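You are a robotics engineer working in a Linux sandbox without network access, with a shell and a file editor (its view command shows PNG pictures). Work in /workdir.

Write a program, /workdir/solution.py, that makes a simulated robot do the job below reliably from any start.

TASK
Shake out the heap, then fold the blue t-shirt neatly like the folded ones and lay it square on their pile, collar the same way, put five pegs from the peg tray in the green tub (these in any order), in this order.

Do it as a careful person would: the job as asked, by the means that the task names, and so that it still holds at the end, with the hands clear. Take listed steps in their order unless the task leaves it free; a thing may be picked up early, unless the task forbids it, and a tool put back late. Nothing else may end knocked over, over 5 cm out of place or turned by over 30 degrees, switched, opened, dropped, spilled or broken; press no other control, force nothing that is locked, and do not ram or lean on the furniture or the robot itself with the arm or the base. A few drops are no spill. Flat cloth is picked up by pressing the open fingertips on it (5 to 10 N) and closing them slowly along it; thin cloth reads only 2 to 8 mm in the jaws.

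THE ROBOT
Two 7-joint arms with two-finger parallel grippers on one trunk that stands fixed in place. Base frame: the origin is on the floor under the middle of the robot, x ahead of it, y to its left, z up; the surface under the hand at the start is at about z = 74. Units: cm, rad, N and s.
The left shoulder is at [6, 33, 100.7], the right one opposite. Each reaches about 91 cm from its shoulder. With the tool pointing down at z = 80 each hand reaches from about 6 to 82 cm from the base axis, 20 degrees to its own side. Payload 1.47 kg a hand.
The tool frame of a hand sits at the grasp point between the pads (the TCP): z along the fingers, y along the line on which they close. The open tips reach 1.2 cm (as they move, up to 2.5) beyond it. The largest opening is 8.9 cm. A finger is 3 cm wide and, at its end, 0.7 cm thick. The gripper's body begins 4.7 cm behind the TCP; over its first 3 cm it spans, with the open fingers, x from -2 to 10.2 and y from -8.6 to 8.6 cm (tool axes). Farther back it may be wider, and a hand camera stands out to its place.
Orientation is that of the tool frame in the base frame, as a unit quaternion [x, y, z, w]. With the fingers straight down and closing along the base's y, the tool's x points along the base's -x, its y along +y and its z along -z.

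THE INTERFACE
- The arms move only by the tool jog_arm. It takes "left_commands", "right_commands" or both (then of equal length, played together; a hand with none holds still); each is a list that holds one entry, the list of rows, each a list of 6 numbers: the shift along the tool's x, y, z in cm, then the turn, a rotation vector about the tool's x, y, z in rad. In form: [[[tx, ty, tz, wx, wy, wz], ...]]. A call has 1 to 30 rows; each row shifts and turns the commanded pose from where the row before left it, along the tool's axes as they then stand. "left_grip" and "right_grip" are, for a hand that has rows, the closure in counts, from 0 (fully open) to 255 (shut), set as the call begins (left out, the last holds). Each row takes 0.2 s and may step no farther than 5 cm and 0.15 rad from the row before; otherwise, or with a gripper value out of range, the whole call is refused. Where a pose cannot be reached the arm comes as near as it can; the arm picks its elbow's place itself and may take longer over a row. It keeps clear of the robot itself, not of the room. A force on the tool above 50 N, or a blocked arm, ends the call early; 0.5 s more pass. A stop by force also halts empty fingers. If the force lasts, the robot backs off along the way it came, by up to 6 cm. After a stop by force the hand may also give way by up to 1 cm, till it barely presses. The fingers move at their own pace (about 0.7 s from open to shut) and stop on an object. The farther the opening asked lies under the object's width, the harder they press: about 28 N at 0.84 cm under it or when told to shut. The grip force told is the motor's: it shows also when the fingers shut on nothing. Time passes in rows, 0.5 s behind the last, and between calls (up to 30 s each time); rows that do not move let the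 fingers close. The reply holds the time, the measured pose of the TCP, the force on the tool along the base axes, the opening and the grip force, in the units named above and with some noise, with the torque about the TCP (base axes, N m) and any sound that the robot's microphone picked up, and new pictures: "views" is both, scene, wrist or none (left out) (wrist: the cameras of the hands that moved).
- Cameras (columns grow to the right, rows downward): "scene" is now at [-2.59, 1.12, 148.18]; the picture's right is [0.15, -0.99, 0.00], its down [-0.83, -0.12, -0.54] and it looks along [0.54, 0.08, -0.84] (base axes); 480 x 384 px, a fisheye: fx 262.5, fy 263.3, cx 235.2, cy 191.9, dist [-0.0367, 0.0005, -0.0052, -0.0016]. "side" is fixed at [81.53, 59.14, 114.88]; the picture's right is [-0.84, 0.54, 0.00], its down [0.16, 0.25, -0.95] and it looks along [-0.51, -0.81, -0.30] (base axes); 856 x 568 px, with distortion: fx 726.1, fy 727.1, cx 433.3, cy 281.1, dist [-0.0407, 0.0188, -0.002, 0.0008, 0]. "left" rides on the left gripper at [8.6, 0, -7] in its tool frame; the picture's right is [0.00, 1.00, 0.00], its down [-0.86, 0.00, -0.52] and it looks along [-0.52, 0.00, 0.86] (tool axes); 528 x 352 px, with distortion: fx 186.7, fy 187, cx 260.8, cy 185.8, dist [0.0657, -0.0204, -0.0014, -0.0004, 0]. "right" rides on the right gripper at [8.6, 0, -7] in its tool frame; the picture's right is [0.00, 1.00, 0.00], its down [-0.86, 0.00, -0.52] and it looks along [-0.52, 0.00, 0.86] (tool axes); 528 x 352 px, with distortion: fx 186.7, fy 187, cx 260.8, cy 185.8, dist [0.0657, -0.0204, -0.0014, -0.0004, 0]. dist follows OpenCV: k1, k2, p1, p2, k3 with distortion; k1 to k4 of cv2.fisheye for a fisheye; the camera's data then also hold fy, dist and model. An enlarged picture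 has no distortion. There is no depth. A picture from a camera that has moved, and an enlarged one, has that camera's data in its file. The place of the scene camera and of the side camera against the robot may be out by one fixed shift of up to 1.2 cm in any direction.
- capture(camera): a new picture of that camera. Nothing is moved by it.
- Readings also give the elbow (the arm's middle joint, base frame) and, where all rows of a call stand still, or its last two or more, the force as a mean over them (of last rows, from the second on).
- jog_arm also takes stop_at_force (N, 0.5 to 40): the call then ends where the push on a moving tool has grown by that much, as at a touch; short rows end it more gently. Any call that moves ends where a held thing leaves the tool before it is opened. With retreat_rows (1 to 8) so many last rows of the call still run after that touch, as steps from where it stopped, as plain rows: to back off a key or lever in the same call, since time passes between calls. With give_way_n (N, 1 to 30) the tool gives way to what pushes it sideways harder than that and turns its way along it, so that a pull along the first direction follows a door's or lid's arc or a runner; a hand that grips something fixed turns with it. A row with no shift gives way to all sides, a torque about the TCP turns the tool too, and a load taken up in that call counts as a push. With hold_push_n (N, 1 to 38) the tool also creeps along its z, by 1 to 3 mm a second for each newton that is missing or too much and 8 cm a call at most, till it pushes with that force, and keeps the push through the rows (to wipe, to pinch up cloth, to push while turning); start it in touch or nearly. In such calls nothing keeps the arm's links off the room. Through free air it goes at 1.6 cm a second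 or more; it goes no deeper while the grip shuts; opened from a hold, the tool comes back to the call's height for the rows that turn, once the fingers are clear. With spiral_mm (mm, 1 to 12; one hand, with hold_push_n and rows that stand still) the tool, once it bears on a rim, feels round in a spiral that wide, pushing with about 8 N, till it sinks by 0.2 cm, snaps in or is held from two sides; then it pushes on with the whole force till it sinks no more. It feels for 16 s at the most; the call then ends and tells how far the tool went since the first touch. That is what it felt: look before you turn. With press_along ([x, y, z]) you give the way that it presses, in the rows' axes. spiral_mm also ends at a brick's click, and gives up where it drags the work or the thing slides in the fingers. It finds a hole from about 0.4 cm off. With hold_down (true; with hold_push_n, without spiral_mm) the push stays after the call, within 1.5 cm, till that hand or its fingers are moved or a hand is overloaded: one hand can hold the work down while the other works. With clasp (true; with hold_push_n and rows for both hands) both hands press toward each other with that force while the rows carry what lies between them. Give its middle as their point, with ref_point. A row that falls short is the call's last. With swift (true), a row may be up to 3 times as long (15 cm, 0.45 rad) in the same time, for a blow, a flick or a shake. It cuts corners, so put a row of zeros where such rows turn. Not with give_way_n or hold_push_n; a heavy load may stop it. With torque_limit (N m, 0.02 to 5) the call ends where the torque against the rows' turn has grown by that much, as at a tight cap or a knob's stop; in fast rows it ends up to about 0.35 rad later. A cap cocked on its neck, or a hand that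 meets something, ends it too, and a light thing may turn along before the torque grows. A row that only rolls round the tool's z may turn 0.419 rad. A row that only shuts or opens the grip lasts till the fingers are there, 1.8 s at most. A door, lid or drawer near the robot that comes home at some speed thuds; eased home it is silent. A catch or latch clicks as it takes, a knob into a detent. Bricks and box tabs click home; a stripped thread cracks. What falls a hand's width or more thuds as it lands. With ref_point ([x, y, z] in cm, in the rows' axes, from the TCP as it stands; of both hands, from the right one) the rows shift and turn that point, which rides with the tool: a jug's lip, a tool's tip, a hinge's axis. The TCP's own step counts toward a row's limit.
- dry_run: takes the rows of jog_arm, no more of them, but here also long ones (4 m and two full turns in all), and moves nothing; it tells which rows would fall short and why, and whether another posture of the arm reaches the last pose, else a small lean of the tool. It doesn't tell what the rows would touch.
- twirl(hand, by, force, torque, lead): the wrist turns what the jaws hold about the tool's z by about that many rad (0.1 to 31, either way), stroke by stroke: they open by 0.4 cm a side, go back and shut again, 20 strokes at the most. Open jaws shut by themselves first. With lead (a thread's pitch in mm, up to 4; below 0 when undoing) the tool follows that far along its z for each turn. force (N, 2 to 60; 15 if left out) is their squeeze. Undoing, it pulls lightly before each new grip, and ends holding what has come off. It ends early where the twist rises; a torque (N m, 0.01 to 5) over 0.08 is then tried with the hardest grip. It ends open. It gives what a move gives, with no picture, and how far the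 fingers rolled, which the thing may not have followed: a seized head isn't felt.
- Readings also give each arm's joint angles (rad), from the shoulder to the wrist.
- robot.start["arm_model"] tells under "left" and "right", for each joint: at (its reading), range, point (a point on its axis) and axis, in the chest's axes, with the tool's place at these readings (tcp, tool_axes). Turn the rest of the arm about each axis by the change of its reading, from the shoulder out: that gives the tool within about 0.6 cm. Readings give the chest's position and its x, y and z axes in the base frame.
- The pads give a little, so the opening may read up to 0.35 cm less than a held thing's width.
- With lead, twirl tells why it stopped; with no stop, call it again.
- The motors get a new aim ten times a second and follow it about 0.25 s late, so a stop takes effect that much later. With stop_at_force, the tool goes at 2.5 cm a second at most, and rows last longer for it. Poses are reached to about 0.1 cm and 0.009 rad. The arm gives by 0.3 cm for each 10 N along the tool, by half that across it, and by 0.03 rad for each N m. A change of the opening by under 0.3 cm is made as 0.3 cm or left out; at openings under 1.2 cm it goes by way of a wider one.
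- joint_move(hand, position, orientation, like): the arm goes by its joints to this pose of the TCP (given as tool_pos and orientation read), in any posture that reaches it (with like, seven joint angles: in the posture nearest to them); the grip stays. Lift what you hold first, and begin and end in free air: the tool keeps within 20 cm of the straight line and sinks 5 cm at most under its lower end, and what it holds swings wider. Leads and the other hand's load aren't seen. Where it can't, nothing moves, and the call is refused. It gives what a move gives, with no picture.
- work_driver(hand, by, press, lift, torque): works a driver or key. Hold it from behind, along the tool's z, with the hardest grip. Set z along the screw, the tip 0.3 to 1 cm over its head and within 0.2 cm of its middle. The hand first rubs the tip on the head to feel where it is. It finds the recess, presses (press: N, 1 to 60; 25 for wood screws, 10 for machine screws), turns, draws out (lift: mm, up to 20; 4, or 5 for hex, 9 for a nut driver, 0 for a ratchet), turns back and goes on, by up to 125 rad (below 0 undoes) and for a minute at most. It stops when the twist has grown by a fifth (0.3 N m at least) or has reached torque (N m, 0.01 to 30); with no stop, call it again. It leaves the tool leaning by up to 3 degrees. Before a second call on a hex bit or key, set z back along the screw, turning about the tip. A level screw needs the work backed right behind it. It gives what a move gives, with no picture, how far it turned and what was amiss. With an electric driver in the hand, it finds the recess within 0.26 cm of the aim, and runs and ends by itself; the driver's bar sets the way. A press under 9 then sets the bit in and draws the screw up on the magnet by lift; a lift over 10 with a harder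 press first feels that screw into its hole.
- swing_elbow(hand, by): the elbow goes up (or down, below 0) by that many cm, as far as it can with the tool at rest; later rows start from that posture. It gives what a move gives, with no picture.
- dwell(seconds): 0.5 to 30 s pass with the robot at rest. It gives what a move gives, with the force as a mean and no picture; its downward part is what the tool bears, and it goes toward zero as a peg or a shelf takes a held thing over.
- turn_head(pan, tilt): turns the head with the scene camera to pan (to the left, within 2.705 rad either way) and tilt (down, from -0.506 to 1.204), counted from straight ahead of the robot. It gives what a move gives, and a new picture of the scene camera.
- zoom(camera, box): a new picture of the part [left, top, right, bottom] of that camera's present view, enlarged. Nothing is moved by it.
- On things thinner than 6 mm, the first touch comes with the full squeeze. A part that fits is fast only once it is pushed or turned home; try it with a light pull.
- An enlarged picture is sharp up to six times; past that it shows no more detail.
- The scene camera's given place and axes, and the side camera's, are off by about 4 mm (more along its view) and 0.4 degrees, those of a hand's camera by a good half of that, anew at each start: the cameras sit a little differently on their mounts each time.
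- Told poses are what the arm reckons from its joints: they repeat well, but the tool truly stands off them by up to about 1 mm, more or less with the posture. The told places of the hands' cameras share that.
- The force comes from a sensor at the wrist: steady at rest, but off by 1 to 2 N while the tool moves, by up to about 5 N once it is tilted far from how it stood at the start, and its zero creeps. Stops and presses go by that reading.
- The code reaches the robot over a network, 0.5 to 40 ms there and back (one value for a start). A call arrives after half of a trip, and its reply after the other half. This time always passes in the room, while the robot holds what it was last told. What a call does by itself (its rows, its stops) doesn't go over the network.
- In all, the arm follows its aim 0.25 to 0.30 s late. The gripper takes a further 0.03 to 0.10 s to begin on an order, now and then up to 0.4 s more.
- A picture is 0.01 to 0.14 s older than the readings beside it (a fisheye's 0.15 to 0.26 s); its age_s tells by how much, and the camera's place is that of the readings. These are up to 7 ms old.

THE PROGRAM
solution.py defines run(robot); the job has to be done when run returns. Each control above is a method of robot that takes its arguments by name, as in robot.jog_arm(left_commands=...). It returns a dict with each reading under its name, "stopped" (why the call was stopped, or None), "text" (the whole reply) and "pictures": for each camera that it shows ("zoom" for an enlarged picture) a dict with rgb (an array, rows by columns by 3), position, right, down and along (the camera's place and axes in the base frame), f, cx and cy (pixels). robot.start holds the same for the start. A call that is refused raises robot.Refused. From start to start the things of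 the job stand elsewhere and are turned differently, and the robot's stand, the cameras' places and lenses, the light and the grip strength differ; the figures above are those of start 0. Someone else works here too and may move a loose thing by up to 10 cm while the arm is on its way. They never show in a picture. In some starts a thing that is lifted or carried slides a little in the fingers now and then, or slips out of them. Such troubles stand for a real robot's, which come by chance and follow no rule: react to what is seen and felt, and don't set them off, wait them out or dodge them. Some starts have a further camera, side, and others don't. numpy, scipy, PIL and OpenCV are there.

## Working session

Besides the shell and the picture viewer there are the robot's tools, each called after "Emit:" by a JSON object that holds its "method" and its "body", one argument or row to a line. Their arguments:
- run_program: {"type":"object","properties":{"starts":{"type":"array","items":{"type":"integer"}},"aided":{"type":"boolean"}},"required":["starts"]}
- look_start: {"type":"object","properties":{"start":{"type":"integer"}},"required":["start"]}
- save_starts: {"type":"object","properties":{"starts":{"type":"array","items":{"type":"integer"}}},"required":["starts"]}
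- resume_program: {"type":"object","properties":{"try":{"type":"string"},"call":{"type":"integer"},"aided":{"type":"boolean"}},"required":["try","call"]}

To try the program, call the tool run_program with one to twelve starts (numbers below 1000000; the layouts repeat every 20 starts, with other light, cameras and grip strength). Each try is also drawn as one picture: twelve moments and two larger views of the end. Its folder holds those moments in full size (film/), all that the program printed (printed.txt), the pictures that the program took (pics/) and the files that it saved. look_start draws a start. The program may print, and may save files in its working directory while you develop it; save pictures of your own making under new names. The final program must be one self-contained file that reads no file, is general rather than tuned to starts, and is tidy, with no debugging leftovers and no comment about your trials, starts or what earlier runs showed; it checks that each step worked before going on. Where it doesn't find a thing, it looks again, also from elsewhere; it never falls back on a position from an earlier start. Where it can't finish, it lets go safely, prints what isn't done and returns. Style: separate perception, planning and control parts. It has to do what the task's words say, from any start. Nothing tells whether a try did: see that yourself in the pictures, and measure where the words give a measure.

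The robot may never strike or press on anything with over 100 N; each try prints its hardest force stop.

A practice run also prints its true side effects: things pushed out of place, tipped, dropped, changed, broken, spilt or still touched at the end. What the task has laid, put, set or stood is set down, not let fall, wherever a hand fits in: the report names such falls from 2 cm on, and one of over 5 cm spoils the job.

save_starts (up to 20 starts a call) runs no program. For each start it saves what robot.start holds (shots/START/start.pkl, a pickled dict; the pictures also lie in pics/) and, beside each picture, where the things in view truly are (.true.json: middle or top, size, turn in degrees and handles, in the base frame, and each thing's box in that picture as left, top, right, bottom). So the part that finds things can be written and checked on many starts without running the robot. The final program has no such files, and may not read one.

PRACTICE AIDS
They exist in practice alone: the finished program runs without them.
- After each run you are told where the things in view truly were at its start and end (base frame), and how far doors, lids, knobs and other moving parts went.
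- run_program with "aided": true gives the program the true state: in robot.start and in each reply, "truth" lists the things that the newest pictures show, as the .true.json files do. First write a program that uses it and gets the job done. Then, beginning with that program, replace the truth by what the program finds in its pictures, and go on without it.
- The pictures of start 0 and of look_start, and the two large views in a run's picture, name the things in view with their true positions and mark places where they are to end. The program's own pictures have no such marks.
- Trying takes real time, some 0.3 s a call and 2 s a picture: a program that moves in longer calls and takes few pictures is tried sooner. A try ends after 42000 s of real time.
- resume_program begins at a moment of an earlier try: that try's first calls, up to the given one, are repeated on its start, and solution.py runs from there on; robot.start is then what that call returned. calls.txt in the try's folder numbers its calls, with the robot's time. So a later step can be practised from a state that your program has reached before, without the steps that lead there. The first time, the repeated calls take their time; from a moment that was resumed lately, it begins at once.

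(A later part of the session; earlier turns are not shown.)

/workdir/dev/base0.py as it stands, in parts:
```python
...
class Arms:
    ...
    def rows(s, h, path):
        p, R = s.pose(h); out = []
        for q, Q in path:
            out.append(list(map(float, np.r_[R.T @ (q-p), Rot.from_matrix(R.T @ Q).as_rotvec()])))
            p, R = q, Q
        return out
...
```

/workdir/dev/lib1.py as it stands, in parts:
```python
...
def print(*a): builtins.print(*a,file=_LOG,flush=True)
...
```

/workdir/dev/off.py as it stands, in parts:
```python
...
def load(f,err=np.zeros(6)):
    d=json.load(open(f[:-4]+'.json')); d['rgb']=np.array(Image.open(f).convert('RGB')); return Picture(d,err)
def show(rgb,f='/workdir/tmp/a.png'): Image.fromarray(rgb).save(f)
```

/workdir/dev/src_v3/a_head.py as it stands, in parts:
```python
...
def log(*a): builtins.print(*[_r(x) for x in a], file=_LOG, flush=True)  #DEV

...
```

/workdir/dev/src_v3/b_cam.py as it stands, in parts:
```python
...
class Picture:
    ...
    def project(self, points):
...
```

```bash
cd /workdir && for k in 13 17 18 19; do echo "=== $k"; grep -E "^\[|next|body|FACING|overshoot|folded|packet|VARIANT|STACK|TROUBLE|STOPPED|REFUSED|SHORT|MISS|Traceback|DEV" runs/030_start$k/log.txt | grep -vE "shut L|peg L|in tub|'name'|\] (hang|trailed|two-hand hang|rim|above|put|wipe down|pressed|packet hang) " | sed -E 's/ L \[.*//' | cut -c1-200; done
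```

```text
=== 13
[61 113.3s 1829] laid
   next lowest
[81 152.4s 2814] laid
   next lowest
[101 188.7s 3675] laid
   next lowest
[119 223.4s 4560] laid
   next lowest
[142 264.6s 5278] laid
   next lowest
[160 302.2s 5954] laid
   next lowest
TROUBLE DEV front end took too long
[177 338.3s 6528] trouble
[185 354.4s 6807] end
=== 17
   MISS ['left']
[69 132.4s 2162] laid
   next lowest
[90 172.8s 2986] laid
   next HEM
[105 202.9s 3412] hem hang
[107 210.4s 3551] hem lay
   body <[26.1 16.7] -0.5 > width 47.75 shoulders [28.34, 28.3]
   FACING 0.0070 truth front False
   overshoot {'left': 3.29, 'right': 3.11} further {'left': -8, 'right': -8} tension 0.7
   overshoot {'left': 0.05, 'right': -0.0} further {'left': -2.41, 'right': -2.72} tension 0.7
[120 228.4s 3807] crossed
   folded <[25.9 16.3] -0.6 > length 35.57 [35.69, 35.57, 35.64, 35.51, 35.33] left [14.49, 24.17, 24.67, 28.56, 26.73, 24.5, 24.6] right [17.66, 25.78, 27.89, 26.87, 26.57, 24.01, 24.15]
[133 245.5s 4066] sleeve out
[134 250.8s 4179] slid
   overshoot {'right': -3.27, 'left': -3.9} further {'left': -2, 'right': -2} tension 6.03
   overshoot {'right': 1.4, 'left': 0.95} further {'left': -10.63, 'right': -9.57} tension 3.09
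   overshoot {'right': 0.34, 'left': 0.2} further {'left': -9.01, 'right': -7.18} tension 2.03
[147 273.9s 4578] side right
   folded <[24.9  0.5] 2.9 > length 35.91 [35.96, 35.9, 35.94, 37.44, nan] left [15.12, 24.28, 28.8, 28.56, 26.86, 24.12, 24.22] right [12.99, 13.76, 14.26, 14.52, 14.31, 14.51, 13.55]
[156 291.3s 4874] sleeve out
   overshoot {'left': -1.43, 'right': -0.68} further {'left': -2, 'right': -2} tension 9.79
   overshoot {'left': 1.13, 'right': 1.59} further {'left': -6.44, 'right': -5.15} tension 8.64
   overshoot {'left': -0.03, 'right': 0.35} further {'left': -4.51, 'right': -2.44} tension 8.98
[169 312.9s 5304] side left
   packet <[43.6  1.5] 1.9 [36.  28.4]> collar [25.6  1.4] gap 1.74
   packet <[43.6  1.5] 1.9 [36.  28.4]> collar [25.6  1.4] gap 1.74
   MISS ['right']
   VARIANT 0
   STACK far,left,right / left,near,right [0.2 1.1 2.6] [1.1 4.  2.8]
[210 387.8s 6248] released
   STACK far,left,right / left,near,right [0.2 1.1 3.9] [ 1.3 10.5  4.1]
[223 407.8s 6390] wiped
   STACK far,left,right / left,near,right [0.  1.3 3.9] [ 1.4 10.7  4.1]
[237 426.4s 6481] patted
[307 522.6s 6825] end
=== 18
[63 121.0s 2053] laid
   next lowest
[82 161.1s 3068] laid
   next HEM
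[97 194.4s 3528] hem hang
[99 202.3s 3666] hem lay
   body <[29.   8.1] 0.4 > width 47.25 shoulders [26.8, 29.47]
   FACING 0.0072 truth front False
   overshoot {'left': 2.61, 'right': 2.09} further {'left': -8, 'right': -8} tension 1.29
   overshoot {'left': 0.3, 'right': 0.11} further {'left': -3.56, 'right': -4.45} tension 1.09
[112 221.0s 3919] crossed
   folded <[28.6  8.2] 0.0 > length 36.12 [35.87, 36.12, 36.37, 36.12, 35.93] left [14.16, 23.81, 26.79, 25.8, 24.62, 24.06, 24.54] right [17.48, 24.97, 29.37, 27.15, 25.86, 24.21, 24.44]
[121 235.5s 4103] sleeve out
   overshoot {'right': 0.01, 'left': 0.22} further {'left': -2, 'right': -2} tension 1.21
[130 251.6s 4360] side right
   folded <[29.   7.2] -0.5 > length 36.75 [36.5, 36.82, 36.68, 36.78, nan] left [14.58, 23.12, 27.54, 26.25, 24.83, 23.6, 23.89] right [12.95, 13.2, 13.46, 13.74, 13.71, 13.42, 13.12]
[139 270.4s 4653] sleeve out
   overshoot {'left': -1.21, 'right': -0.52} further {'left': -2, 'right': -2} tension 10.06
   overshoot {'left': 1.36, 'right': 1.17} further {'left': -6.07, 'right': -4.89} tension 9.5
   overshoot {'left': 0.13, 'right': 0.04} further {'left': -3.75, 'right': -2.9} tension 5.32
[152 292.9s 5052] side left
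   packet <[47.6  6.8] 4.0 [36.9 27.6]> collar [29.2  5.2] gap 0.35
   packet <[47.6  6.8] 4.0 [36.9 27.6]> collar [29.2  5.2] gap 0.35
   VARIANT 1
   STACK far,left,right / left,near,right [2.2 1.9 1. ] [ 1.2 -0.3  1.1]
[189 358.5s 5658] released
[202 380.5s 5777] wiped
[216 400.2s 5883] patted
[286 493.7s 6098] end
=== 19
[62 122.2s 1966] laid
   next lowest
[82 163.1s 2834] laid
   next lowest
[116 220.4s 3918] laid
   next lowest
[135 262.1s 4600] laid
   next lowest
[157 304.7s 5373] laid
   next lowest
[178 344.0s 6135] laid
   next HEM
[194 379.0s 6517] hem hang
[196 386.9s 6662] hem lay
   body <[27.3  5.7] 5.0 > width 46.0 shoulders [28.19, 28.27]
   FACING 0.0060 truth front False
   overshoot {'left': 3.12, 'right': 2.1} further {'left': -8, 'right': -8} tension 1.72
   overshoot {'left': 0.59, 'right': -0.29} further {'left': -2.7, 'right': -4.43} tension 1.47
   overshoot {'left': -0.17, 'right': -0.62} further {'left': -1.69, 'right': -4.92} tension 2.17
[211 408.8s 6974] crossed
   folded <[27.   5.7] 4.0 > length 35.97 [36.02, 35.93, 36.14, 36.17, 35.32] left [14.33, 22.99, 28.61, 28.62, 28.45, 23.55, 23.75] right [18.35, 26.42, 28.07, 25.35, 24.38, 24.19, 24.12]
[220 422.2s 7127] sleeve out
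   overshoot {'right': 1.72, 'left': 1.95} further {'left': -2, 'right': -2} tension 3.29
   overshoot {'right': -0.4, 'left': -0.23} further {'left': 1.32, 'right': 0.93} tension 2.62
[231 440.3s 7344] side right
   folded <[25.3  5.4] 3.3 > length 37.08 [37.12, 36.99, 37.04, 36.06, nan] left [12.27, 21.46, 23.19, 27.41, 27.08, 21.79, 21.95] right [11.91, 13.22, 15.06, 15.97, 15.42, 14.85, 14.15]
[244 457.0s 7502] sleeve out
   overshoot {'left': -1.38, 'right': -0.56} further {'left': -2, 'right': -2} tension 8.2
   overshoot {'left': 1.4, 'right': 1.63} further {'left': -6.34, 'right': -4.96} tension 8.69
   overshoot {'left': -0.53, 'right': -0.16} further {'left': -3.97, 'right': -2.19} tension 7.42
[257 480.9s 8209] side left
   packet <[44.2  5.7] 2.8 [36.7 27.8]> collar [26.   6.3] gap 1.09
   packet <[44.2  5.7] 3.0 [36.7 27.9]> collar [25.9  6.5] gap 1.07
   MISS ['right']
   VARIANT 1
   STACK far,left,right / left,near,right [1.6 0.5 1.2] [0.4 0.2 1.2]
[298 554.2s 9000] released
   STACK far,left,right / left,near,right [0.1 1.8 0.3] [1.9 9.7 0.4]
[311 574.5s 9106] wiped
   STACK far,left,right / left,near,right [0.1 1.8 0.4] [2.  9.8 0.4]
[325 595.0s 9187] patted
[395 692.0s 9368] end
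```

```bash
cd /workdir && cat > tmp/w8.py <<'E'
import sys,glob,re,subprocess,os
# usage: run tag offsets(comma; relative to note call) cols width starts...
run,tag,offs,cols,width=sys.argv[1:6]; fs=[]
for k in sys.argv[6:]:
    d=f'runs/{run}_start{k}'
    calls=[l.split() for l in open(d+'/calls.txt')]
    pc=[int(c[0]) for c in calls if len(c)>3 and c[3] in('capture','turn_head','zoom')]
    pics=[f for f in sorted(glob.glob(d+'/pics/*.png')) if not os.path.basename(f).startswith('000')]
    if len(pc)!=len(pics): print('mismatch',k,len(pc),len(pics))
    want=[int(m[1]) for m in re.finditer(r'\[(\d+) [\d.]+s \d+\] '+tag+' L',open(d+'/log.txt').read())]
    for w in want:
        for o in map(int,offs.split(',')):
            c=[f for c,f in zip(pc,pics) if c-w==o]
            fs+=c
print(len(fs))
subprocess.run(['python3','dev/mont.py',cols,width]+fs)
E
cat dev/mont.py; python3 tmp/w8.py 030 released 0 4 480 9 10 12 15 16 17 18 19
```

```text
import sys,cv2,numpy as np,glob
# mont.py cols cellw files...
cols=int(sys.argv[1]); w=int(sys.argv[2]); fs=sys.argv[3:]
ims=[]
for f in fs:
    im=cv2.imread(f)
    if im is None: continue
    im=cv2.resize(im,(w,int(im.shape[0]*w/im.shape[1])),interpolation=cv2.INTER_AREA)
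    p=f.split('/'); cv2.putText(im,(p[-3].replace('_start','s')+' ' if len(p)>2 else '')+p[-1][:-4],(3,12),0,0.4,(0,255,255),1); ims.append(im)
rows=[]
for i in range(0,len(ims),cols):
    g=ims[i:i+cols]; h=max(x.shape[0] for x in g); R=np.zeros((h,w*cols,3),np.uint8)
    for j,x in enumerate(g): R[:x.shape[0],j*w:j*w+w]=x
    rows.append(R)
cv2.imwrite('/workdir/tmp/a.png',np.vstack(rows))
8
```

View /workdir/tmp/a.png

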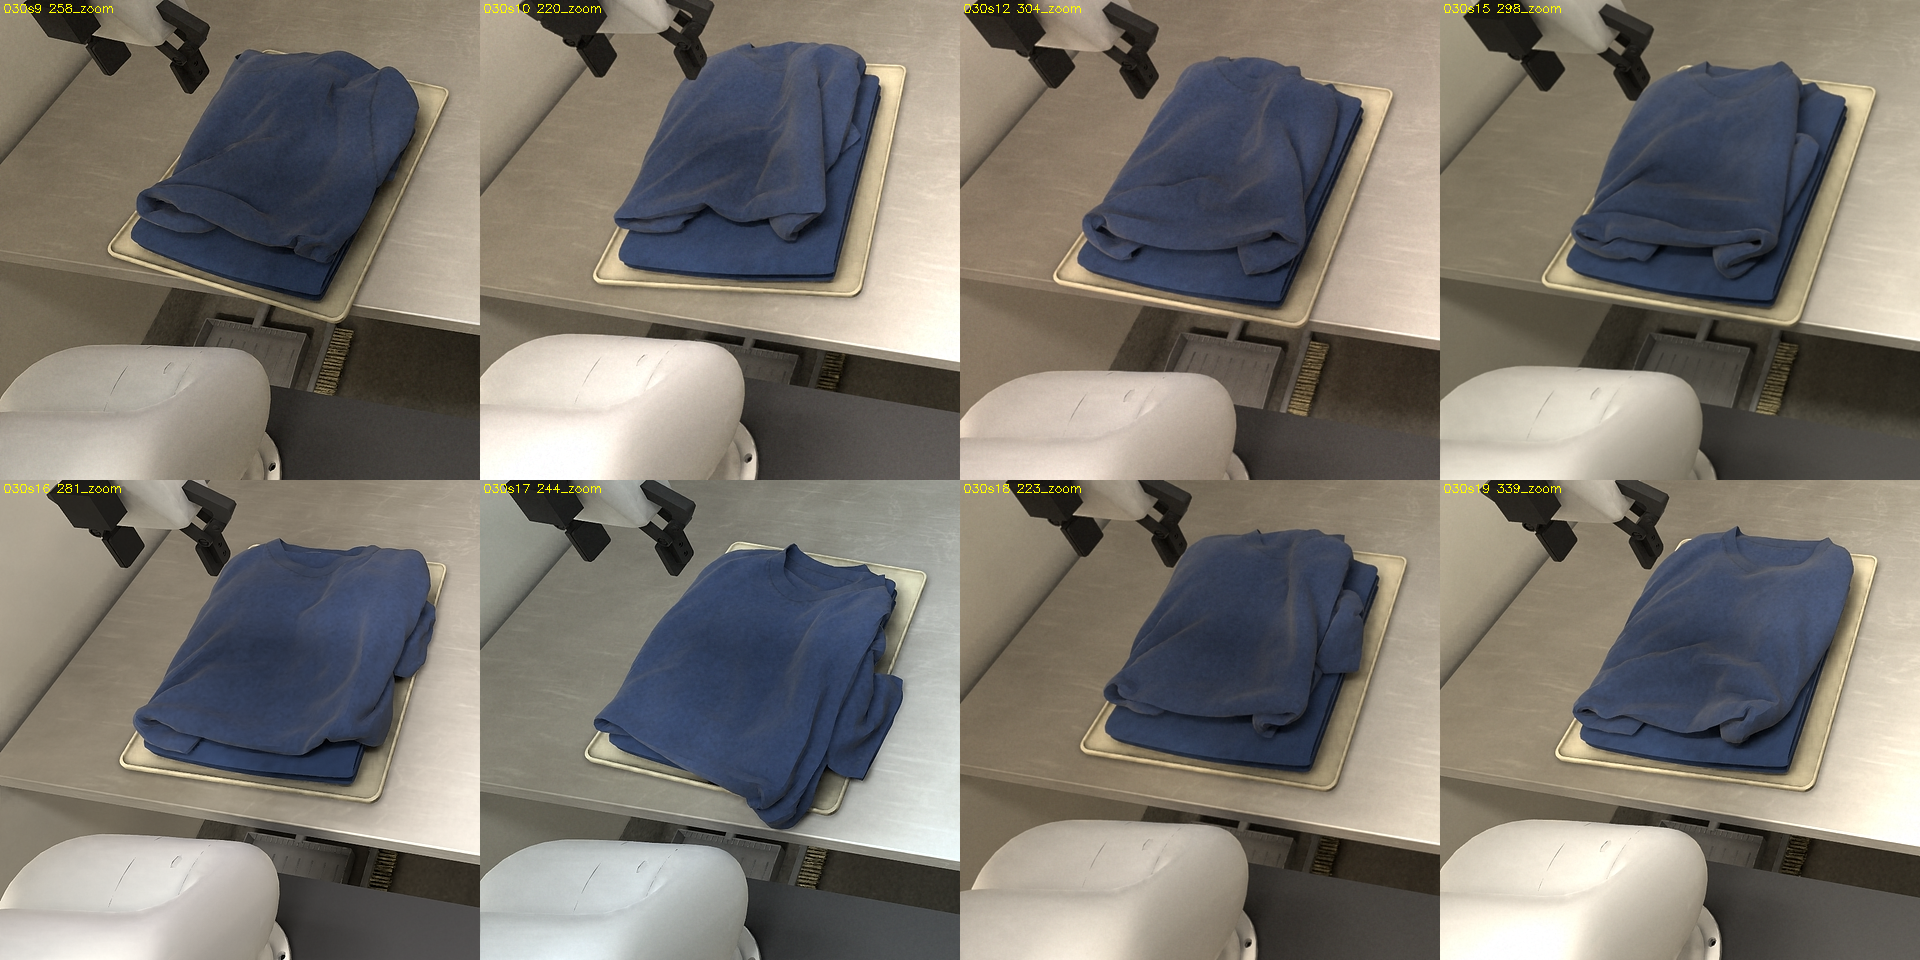

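```bash
cd /workdir && cat tmp/w2.py; cat dev/off.py; python3 tmp/w2.py 030 "hem lay,crossed,side right,side left" 9 10 12 15
```

```text
exec(open('/workdir/dev/off.py').read()); exec(open('/workdir/dev/runs.py').read())
run=sys.argv[1]; tags=sys.argv[2].split(','); ims=[]
for k in map(int,sys.argv[3:]):
    zs,notes=parse(f'/workdir/runs/{run}_start{k}'); row=[]
    for t in tags:
        c=[z for z in zs if z['note'] and z['note']['tag']==t and z['call']-z['note']['call']<3]
        row.append(topview(c[0],box=(16,74,-30,46),cell=0.2,h=75) if c else np.zeros((290,380,3),np.uint8))
    ims+=row
sheet(ims,len(tags))
import json,sys,glob
from PIL import Image
exec(open('/workdir/dev/src/a_head.py').read().replace("open('log.txt', 'w')","sys.stdout"))
for _f in ('b_cam','c_see','d_plan'):
    try: exec(open(f'/workdir/dev/src/{_f}.py').read())
    except FileNotFoundError: pass
def load(f,err=np.zeros(6)):
    d=json.load(open(f[:-4]+'.json')); d['rgb']=np.array(Image.open(f).convert('RGB')); return Picture(d,err)
def show(rgb,f='/workdir/tmp/a.png'): Image.fromarray(rgb).save(f)
```

View /workdir/tmp/a.png

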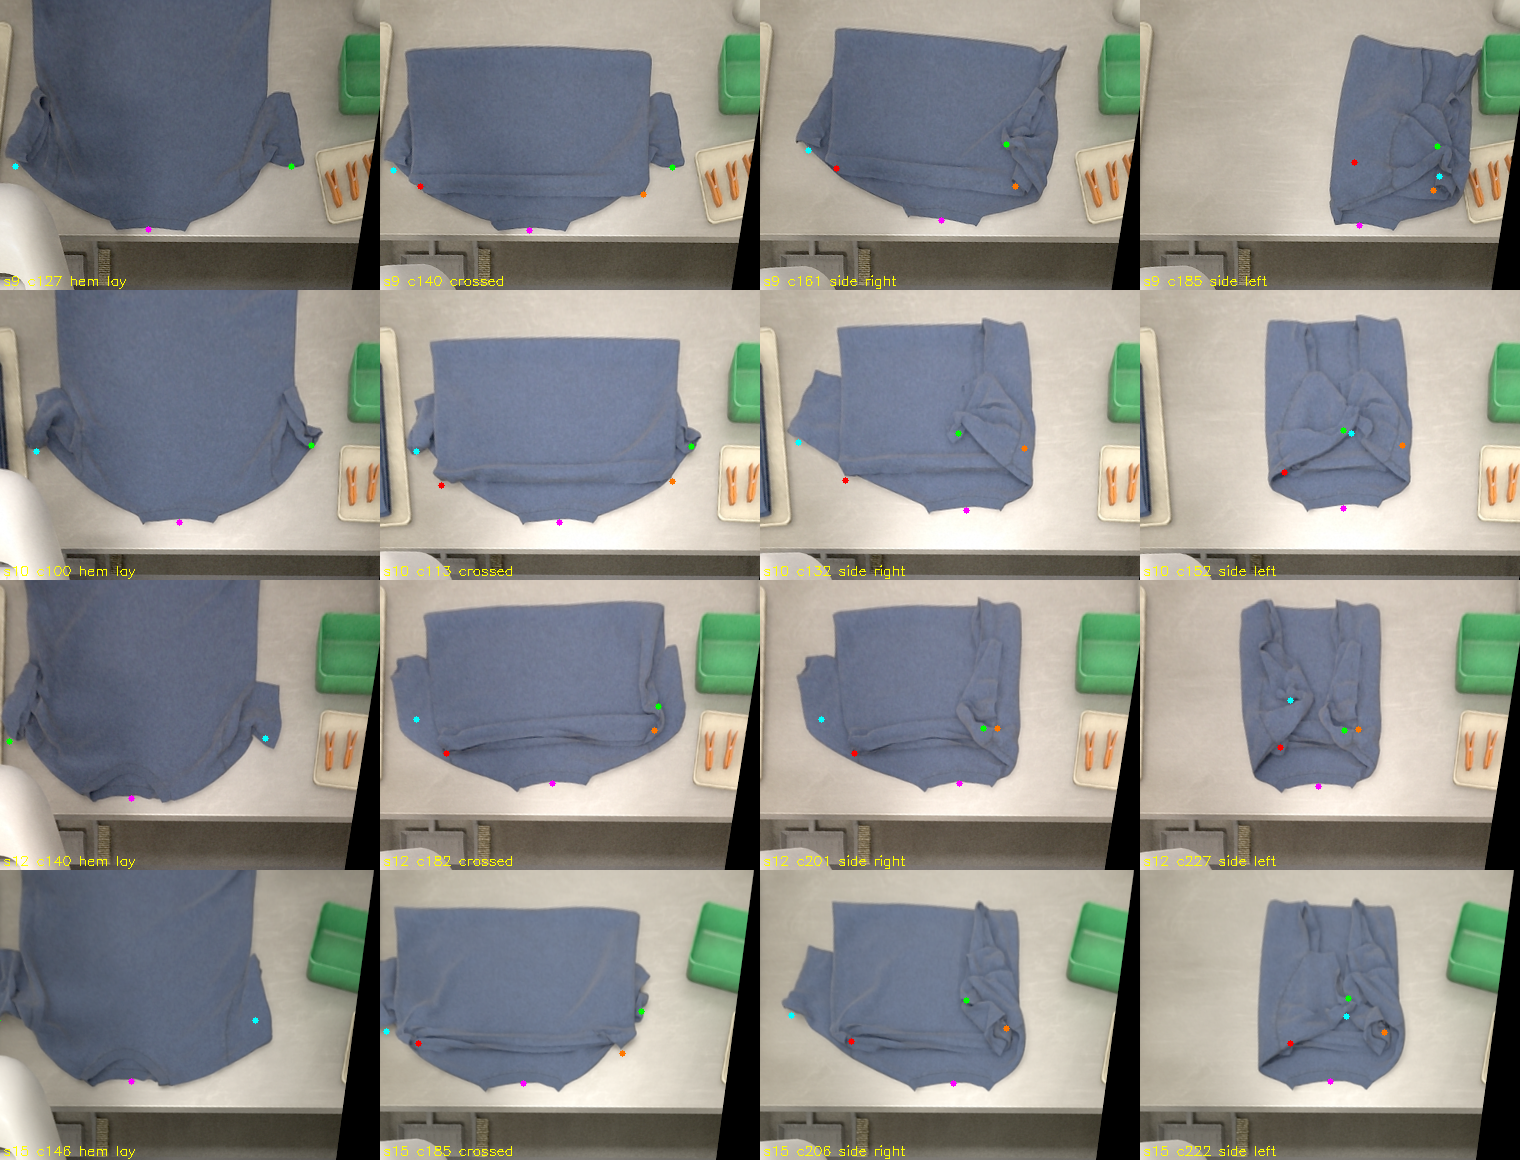

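```bash
cd /workdir && python3 tmp/w2.py 030 "hem lay,crossed,side right,side left" 16 17 18 19
```

```text
(no output)
```

View /workdir/tmp/a.png

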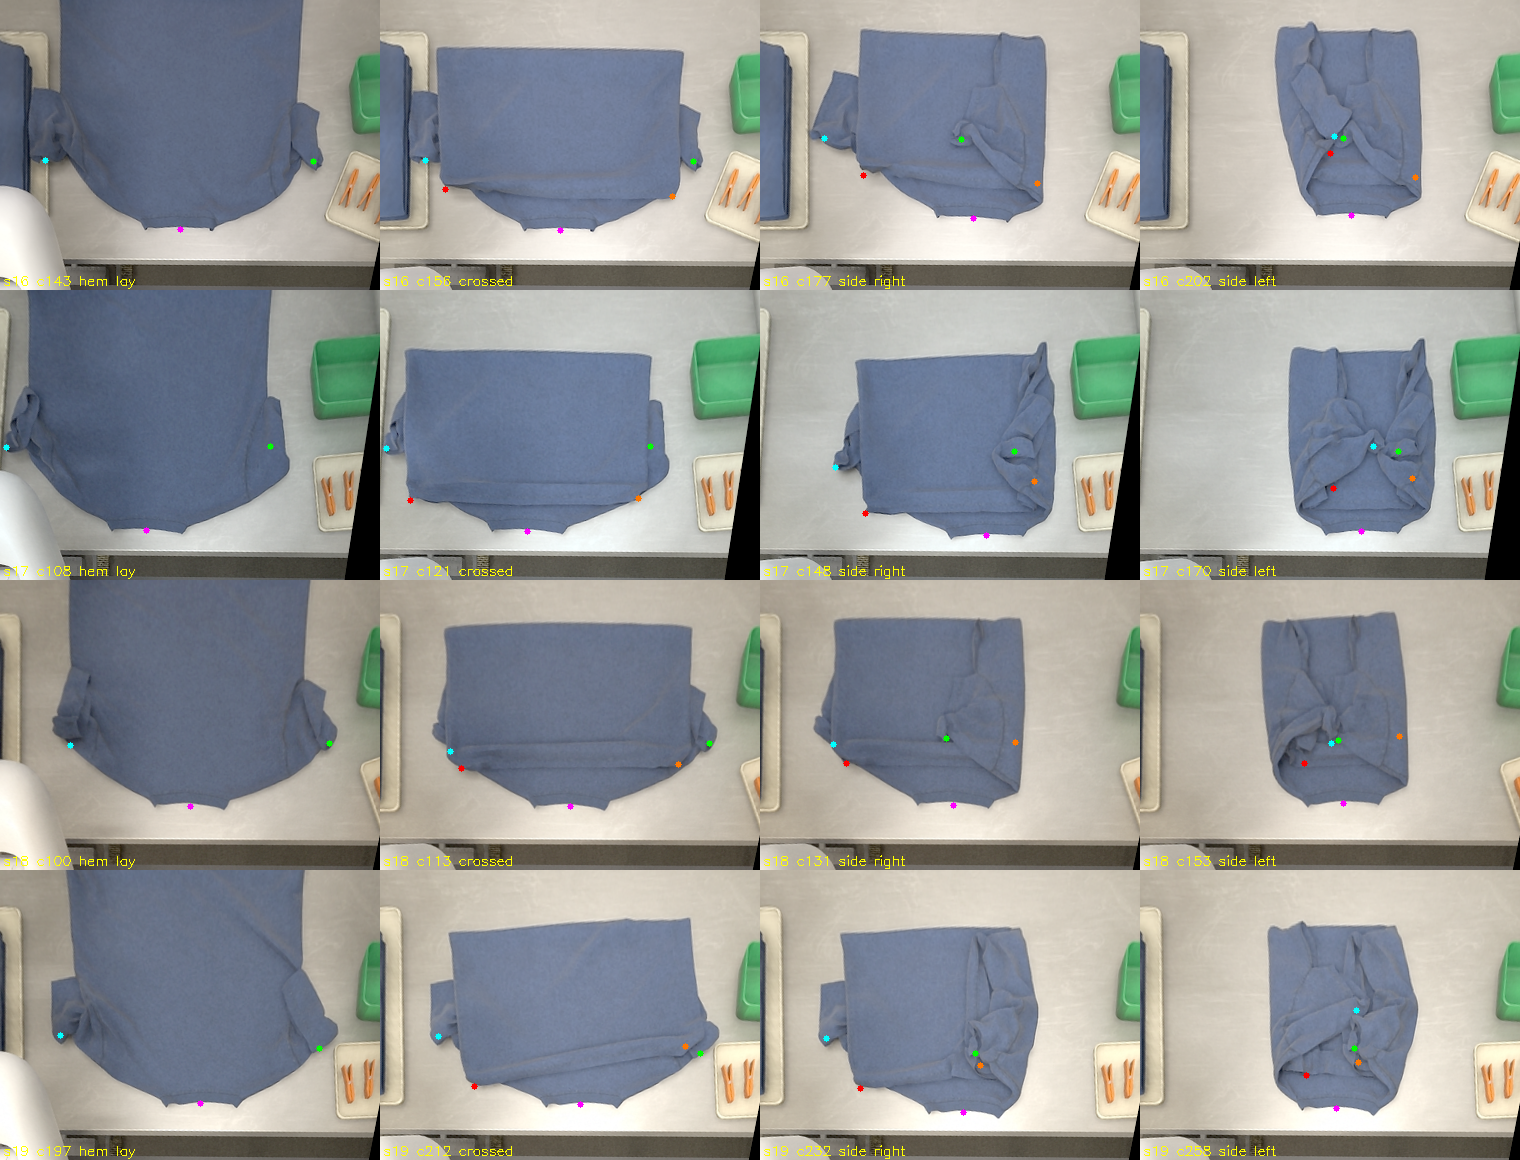

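```bash
cd /workdir && for k in 9 10 12 15 16 17 18 19; do grep -A2 -E "\] released" runs/030_start$k/log.txt | tail -1 | cut -c1-900; grep -E "^   pile" runs/030_start$k/log.txt | tail -1; ls runs/030_start$k/pics | grep -c side.png; done; grep -A1 "side left" runs/030_start*/log.txt | grep hem | sed -E 's/.*start([0-9]+).*open/\1 open/'
```

```text
      {'name': 'blue t-shirt', 'centre': [46.0, 41.1, 80.1], 'corners': [[30.8, 53.2, 81.5], [29.0, 29.0, 79.4], [57.9, 26.3, 80.7], [63.7, 55.8, 77.0]], 'top_z': 84.0, 'own_corners': [[55.3, 46.0, 82.0], [54.7, 30.4, 78.6], [52.5, 25.5, 78.5], [54.1, 43.9, 79.5]], 'lies_open': 0.29, 'neck': [64.0, 47.9, 77.3]} [{'name': 'folded t-shirt', 'centre': [44.8, 40.4, 77.4], 'size': [28.6, 37.2, 2.0], 'yaw': -97.0, 'tilt': 0, 'foot_top_z': [76.5, 78.4]}]
   pile <[44.5 40.4] -6.5 [35.4 27.1]> tray <[44.5 40.6] -7.7 [37.4 33.4]>
4
      {'name': 'blue t-shirt', 'centre': [46.2, 41.7, 80.2], 'corners': [[28.8, 52.3, 80.4], [32.8, 27.1, 83.2], [61.1, 30.8, 80.4], [58.5, 56.9, 78.1]], 'top_z': 84.8, 'own_corners': [[57.4, 46.8, 80.0], [56.5, 39.2, 78.6], [48.7, 30.6, 79.3], [45.3, 44.0, 78.6]], 'lies_open': 0.26, 'neck': [64.0, 43.6, 76.7]} [{'name': 'folded t-shirt', 'centre': [44.3, 40.5, 77.4], 'size': [28.6, 37.2, 2.0], 'yaw': -84.0, 'tilt': 0, 'foot_top_z': [76.5, 78.4]}]
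   pile <[44.3 40.6] 6.1 [34.9 27.5]> tray <[44.3 40.7] 5.0 [36.9 33.9]>
4
      {'name': 'blue t-shirt', 'centre': [45.1, 44.1, 80.2], 'corners': [[29.8, 55.6, 81.4], [31.4, 29.5, 81.1], [57.7, 33.7, 80.3], [60.5, 58.5, 79.3]], 'top_z': 84.1, 'own_corners': [[57.5, 48.1, 79.7], [53.9, 38.2, 81.1], [49.9, 36.3, 78.5], [46.9, 50.7, 78.9]], 'lies_open': 0.24, 'neck': [60.9, 46.1, 78.6]} [{'name': 'folded t-shirt', 'centre': [44.8, 44.0, 77.4], 'size': [28.6, 37.2, 2.0], 'yaw': -91.0, 'tilt': 0, 'foot_top_z': [76.5, 78.4]}]
   pile <[45.  43.5] -0.4 [35.1 27.3]> tray <[45.1 43.8] -2.1 [37.1 33.6]>
4
      {'name': 'blue t-shirt', 'centre': [44.1, 42.4, 80.1], 'corners': [[29.6, 52.7, 81.7], [30.5, 29.7, 83.0], [61.3, 36.3, 80.9], [59.0, 57.2, 78.4]], 'top_z': 84.1, 'own_corners': [[54.9, 48.0, 80.1], [54.6, 41.4, 78.6], [45.6, 31.7, 78.5], [44.4, 45.5, 78.5]], 'lies_open': 0.25, 'neck': [62.3, 44.0, 78.6]} [{'name': 'folded t-shirt', 'centre': [44.9, 41.5, 77.4], 'size': [28.6, 37.2, 2.0], 'yaw': -90.0, 'tilt': 0, 'foot_top_z': [76.5, 78.4]}]
   pile <[44.8 41.4] 1.0 [34.6 27.3]> tray <[44.8 41.5] -0.2 [36.6 33.5]>
4
      {'name': 'blue t-shirt', 'centre': [43.6, 39.3, 80.0], 'corners': [[27.2, 53.2, 80.2], [30.5, 25.3, 78.3], [61.0, 26.4, 79.2], [61.9, 50.4, 78.6]], 'top_z': 83.6, 'own_corners': [[49.7, 45.1, 78.6], [58.8, 30.1, 78.6], [52.4, 24.2, 76.5], [45.0, 49.7, 78.5]], 'lies_open': 0.31, 'neck': [61.2, 42.2, 78.6]} [{'name': 'folded t-shirt', 'centre': [44.0, 40.5, 77.4], 'size': [28.6, 37.2, 2.0], 'yaw': -89.0, 'tilt': 0, 'foot_top_z': [76.5, 78.4]}]
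   pile <[44.4 40.7] 1.5 [34.2 27.1]> tray <[44.4 40.8] 0.9 [36.2 33.5]>
4
      {'name': 'blue t-shirt', 'centre': [40.2, 39.0, 79.6], 'corners': [[21.9, 29.6, 74.3], [58.3, 27.7, 78.7], [57.6, 52.2, 80.0], [27.7, 54.9, 80.1]], 'top_z': 83.0, 'own_corners': [[55.3, 45.3, 78.6], [38.7, 31.3, 78.6], [42.7, 24.2, 75.5], [46.6, 41.9, 79.1]], 'lies_open': 0.31, 'neck': [58.7, 35.6, 78.6]} [{'name': 'folded t-shirt', 'centre': [44.0, 40.4, 77.4], 'size': [28.6, 37.2, 2.0], 'yaw': -93.0, 'tilt': 0, 'foot_top_z': [76.5, 78.4]}]
   pile <[44.7 40.5] -2.9 [34.5 27.2]> tray <[44.7 40.6] -3.5 [36.5 33.5]>
4
      {'name': 'blue t-shirt', 'centre': [45.7, 41.8, 80.2], 'corners': [[29.6, 54.0, 81.2], [30.4, 29.1, 82.6], [64.5, 34.9, 78.3], [61.5, 54.4, 77.7]], 'top_z': 84.7, 'own_corners': [[55.8, 45.6, 80.2], [53.0, 40.9, 78.7], [50.2, 29.9, 79.2], [48.2, 46.4, 78.6]], 'lies_open': 0.27, 'neck': [63.8, 42.7, 76.2]} [{'name': 'folded t-shirt', 'centre': [44.3, 41.4, 77.4], 'size': [28.6, 37.2, 2.0], 'yaw': -90.0, 'tilt': 0, 'foot_top_z': [76.5, 78.4]}]
   pile <[44.4 41.5] 0.0 [34.5 27. ]> tray <[44.4 41.5] 0.0 [36.5 33.6]>
4
      {'name': 'blue t-shirt', 'centre': [43.2, 39.9, 80.1], 'corners': [[27.8, 52.5, 81.8], [27.9, 30.1, 83.1], [61.7, 28.3, 79.1], [58.7, 52.9, 79.6]], 'top_z': 84.8, 'own_corners': [[56.3, 45.3, 78.7], [52.3, 35.4, 78.8], [50.2, 34.9, 79.0], [43.9, 48.6, 79.3]], 'lies_open': 0.28, 'neck': [62.6, 39.5, 78.5]} [{'name': 'folded t-shirt', 'centre': [44.0, 40.2, 77.4], 'size': [28.6, 37.2, 2.0], 'yaw': -88.0, 'tilt': 0, 'foot_top_z': [76.5, 78.4]}]
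   pile <[44.2 40.4] 2.3 [34.9 27.5]> tray <[44.2 40.5] 1.2 [36.9 33.8]>
4
10 open 0.29 top 79.1
12 open 0.28 top 79.6
15 open 0.28 top 79.0
16 open 0.28 top 79.8
17 open 0.29 top 80.4
18 open 0.29 top 80.4
19 open 0.28 top 79.3
9 open 0.27 top 79.5
```

```bash
cd /workdir && python3 tmp/w8.py 030 released 1 3 640 9 10 12 15 16 17 18 19
```

```text
8
```

View /workdir/tmp/a.png

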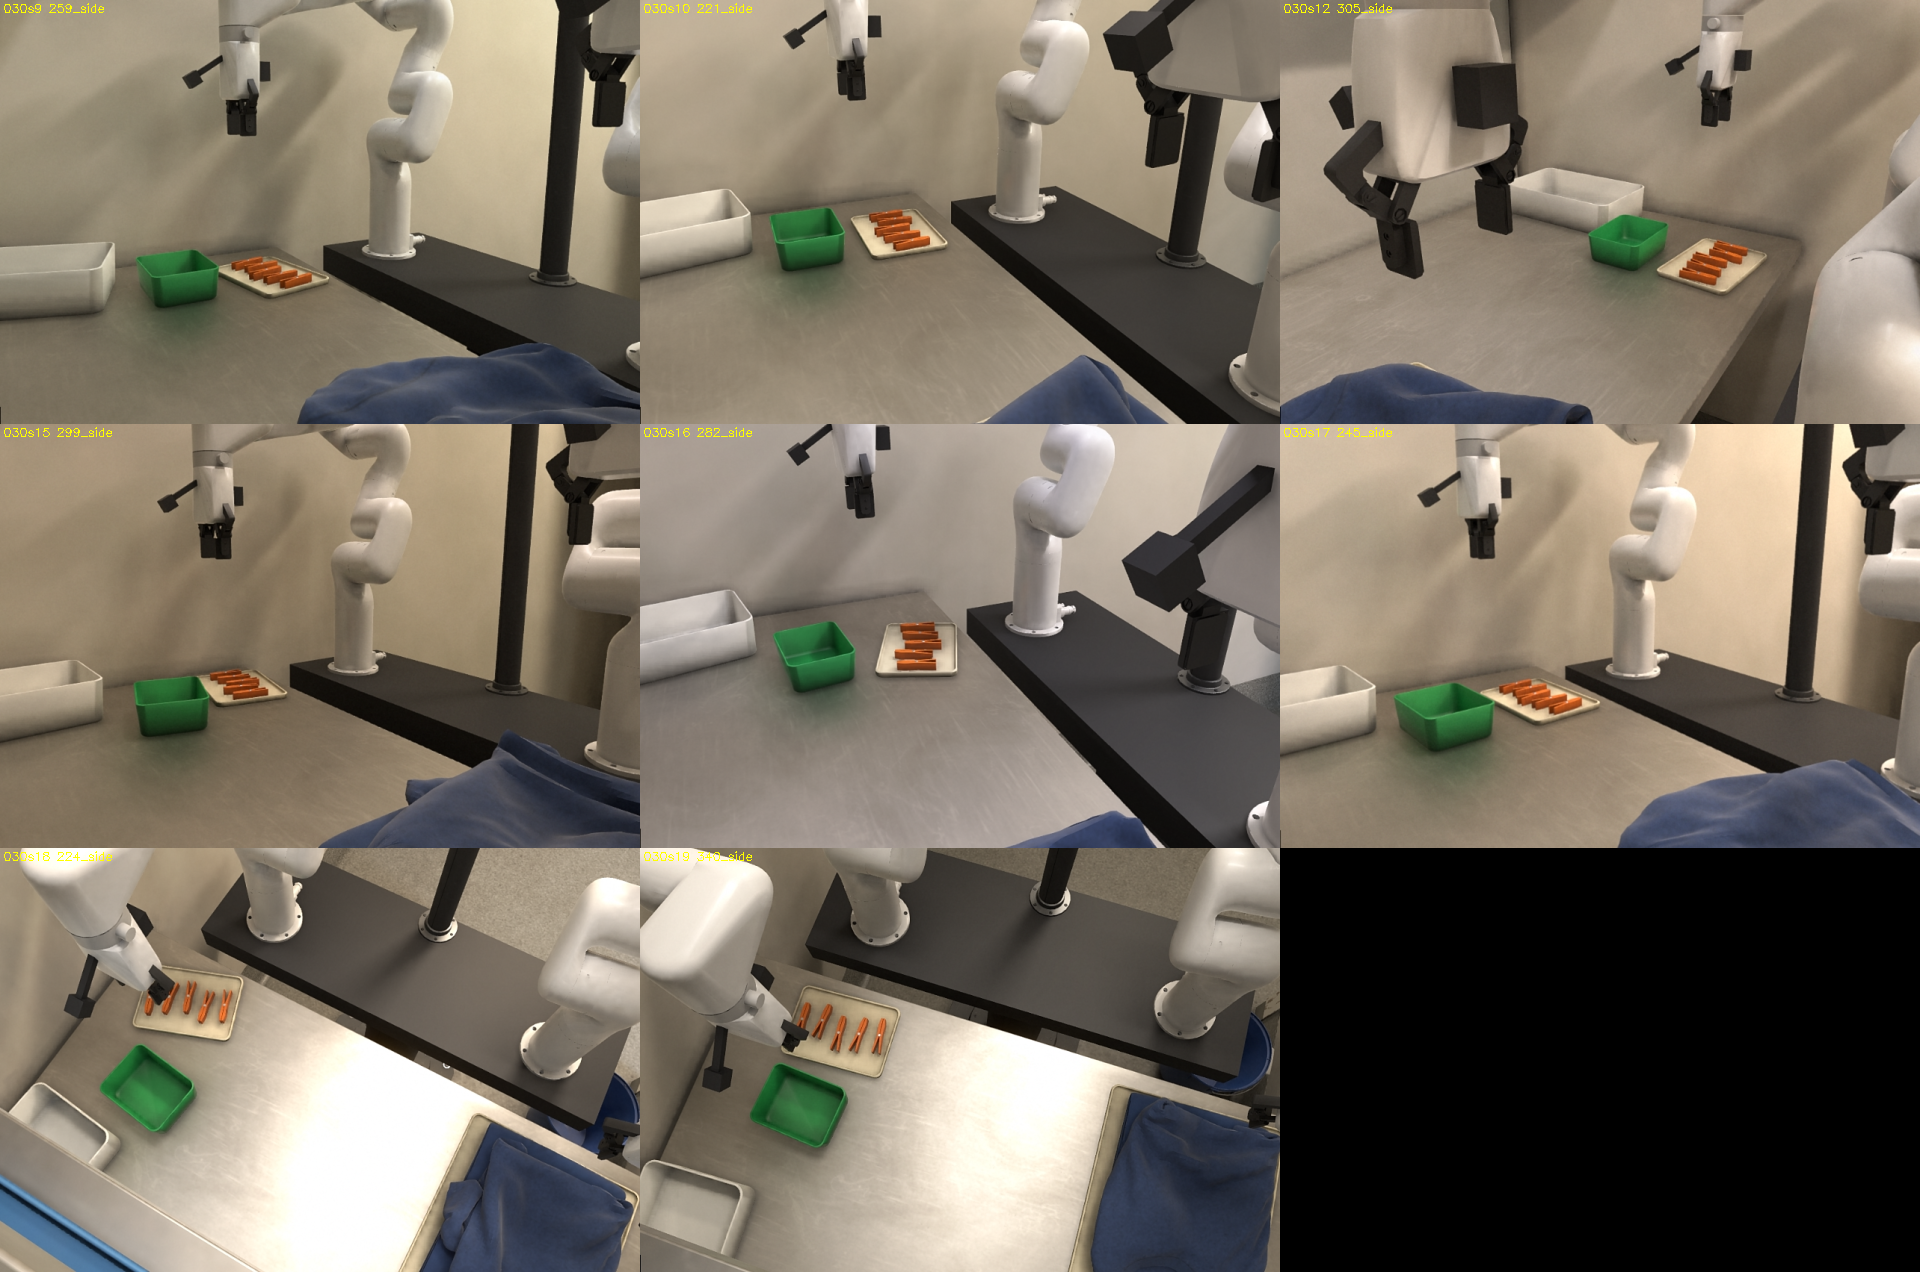

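```bash
cd /workdir && cat > tmp/w9.py <<'E'
import sys,glob,re,os,cv2,numpy as np
exec(open('/workdir/dev/off.py').read())
run=sys.argv[1]; rows=[]
for k in sys.argv[2:]:
    d=f'runs/{run}_start{k}'
    calls=[l.split() for l in open(d+'/calls.txt')]
    pc=[int(c[0]) for c in calls if len(c)>3 and c[3] in('capture','turn_head','zoom')]
    pics=[f for f in sorted(glob.glob(d+'/pics/*.png')) if not os.path.basename(f).startswith('000')]
    row=[]
    for tag in ('above','put'):
        w=[int(m[1]) for m in re.finditer(r'\[(\d+) [\d.]+s \d+\] '+tag+' L',open(d+'/log.txt').read())][0]
        f=[f for c,f in zip(pc,pics) if c-w==1][0]
        P=load(f); c=P.project(np.array([50,42,95.])).astype(int)
        im=cv2.copyMakeBorder(P.rgb,100,100,100,100,cv2.BORDER_CONSTANT)[c[1]+10:c[1]+210,c[0]+10:c[0]+210]
        im=cv2.resize((255*(im/255.)**0.65).astype(np.uint8),(470,470),interpolation=cv2.INTER_CUBIC); cv2.putText(im,k+tag,(3,14),0,.5,(255,255,0)); row.append(im)
    rows.append(np.hstack(row))
show(np.vstack([np.hstack(rows[i:i+2]) for i in range(0,len(rows),2)]))
E
python3 tmp/w9.py 030 10 15 16 17 18 19
```

```text
(no output)
```

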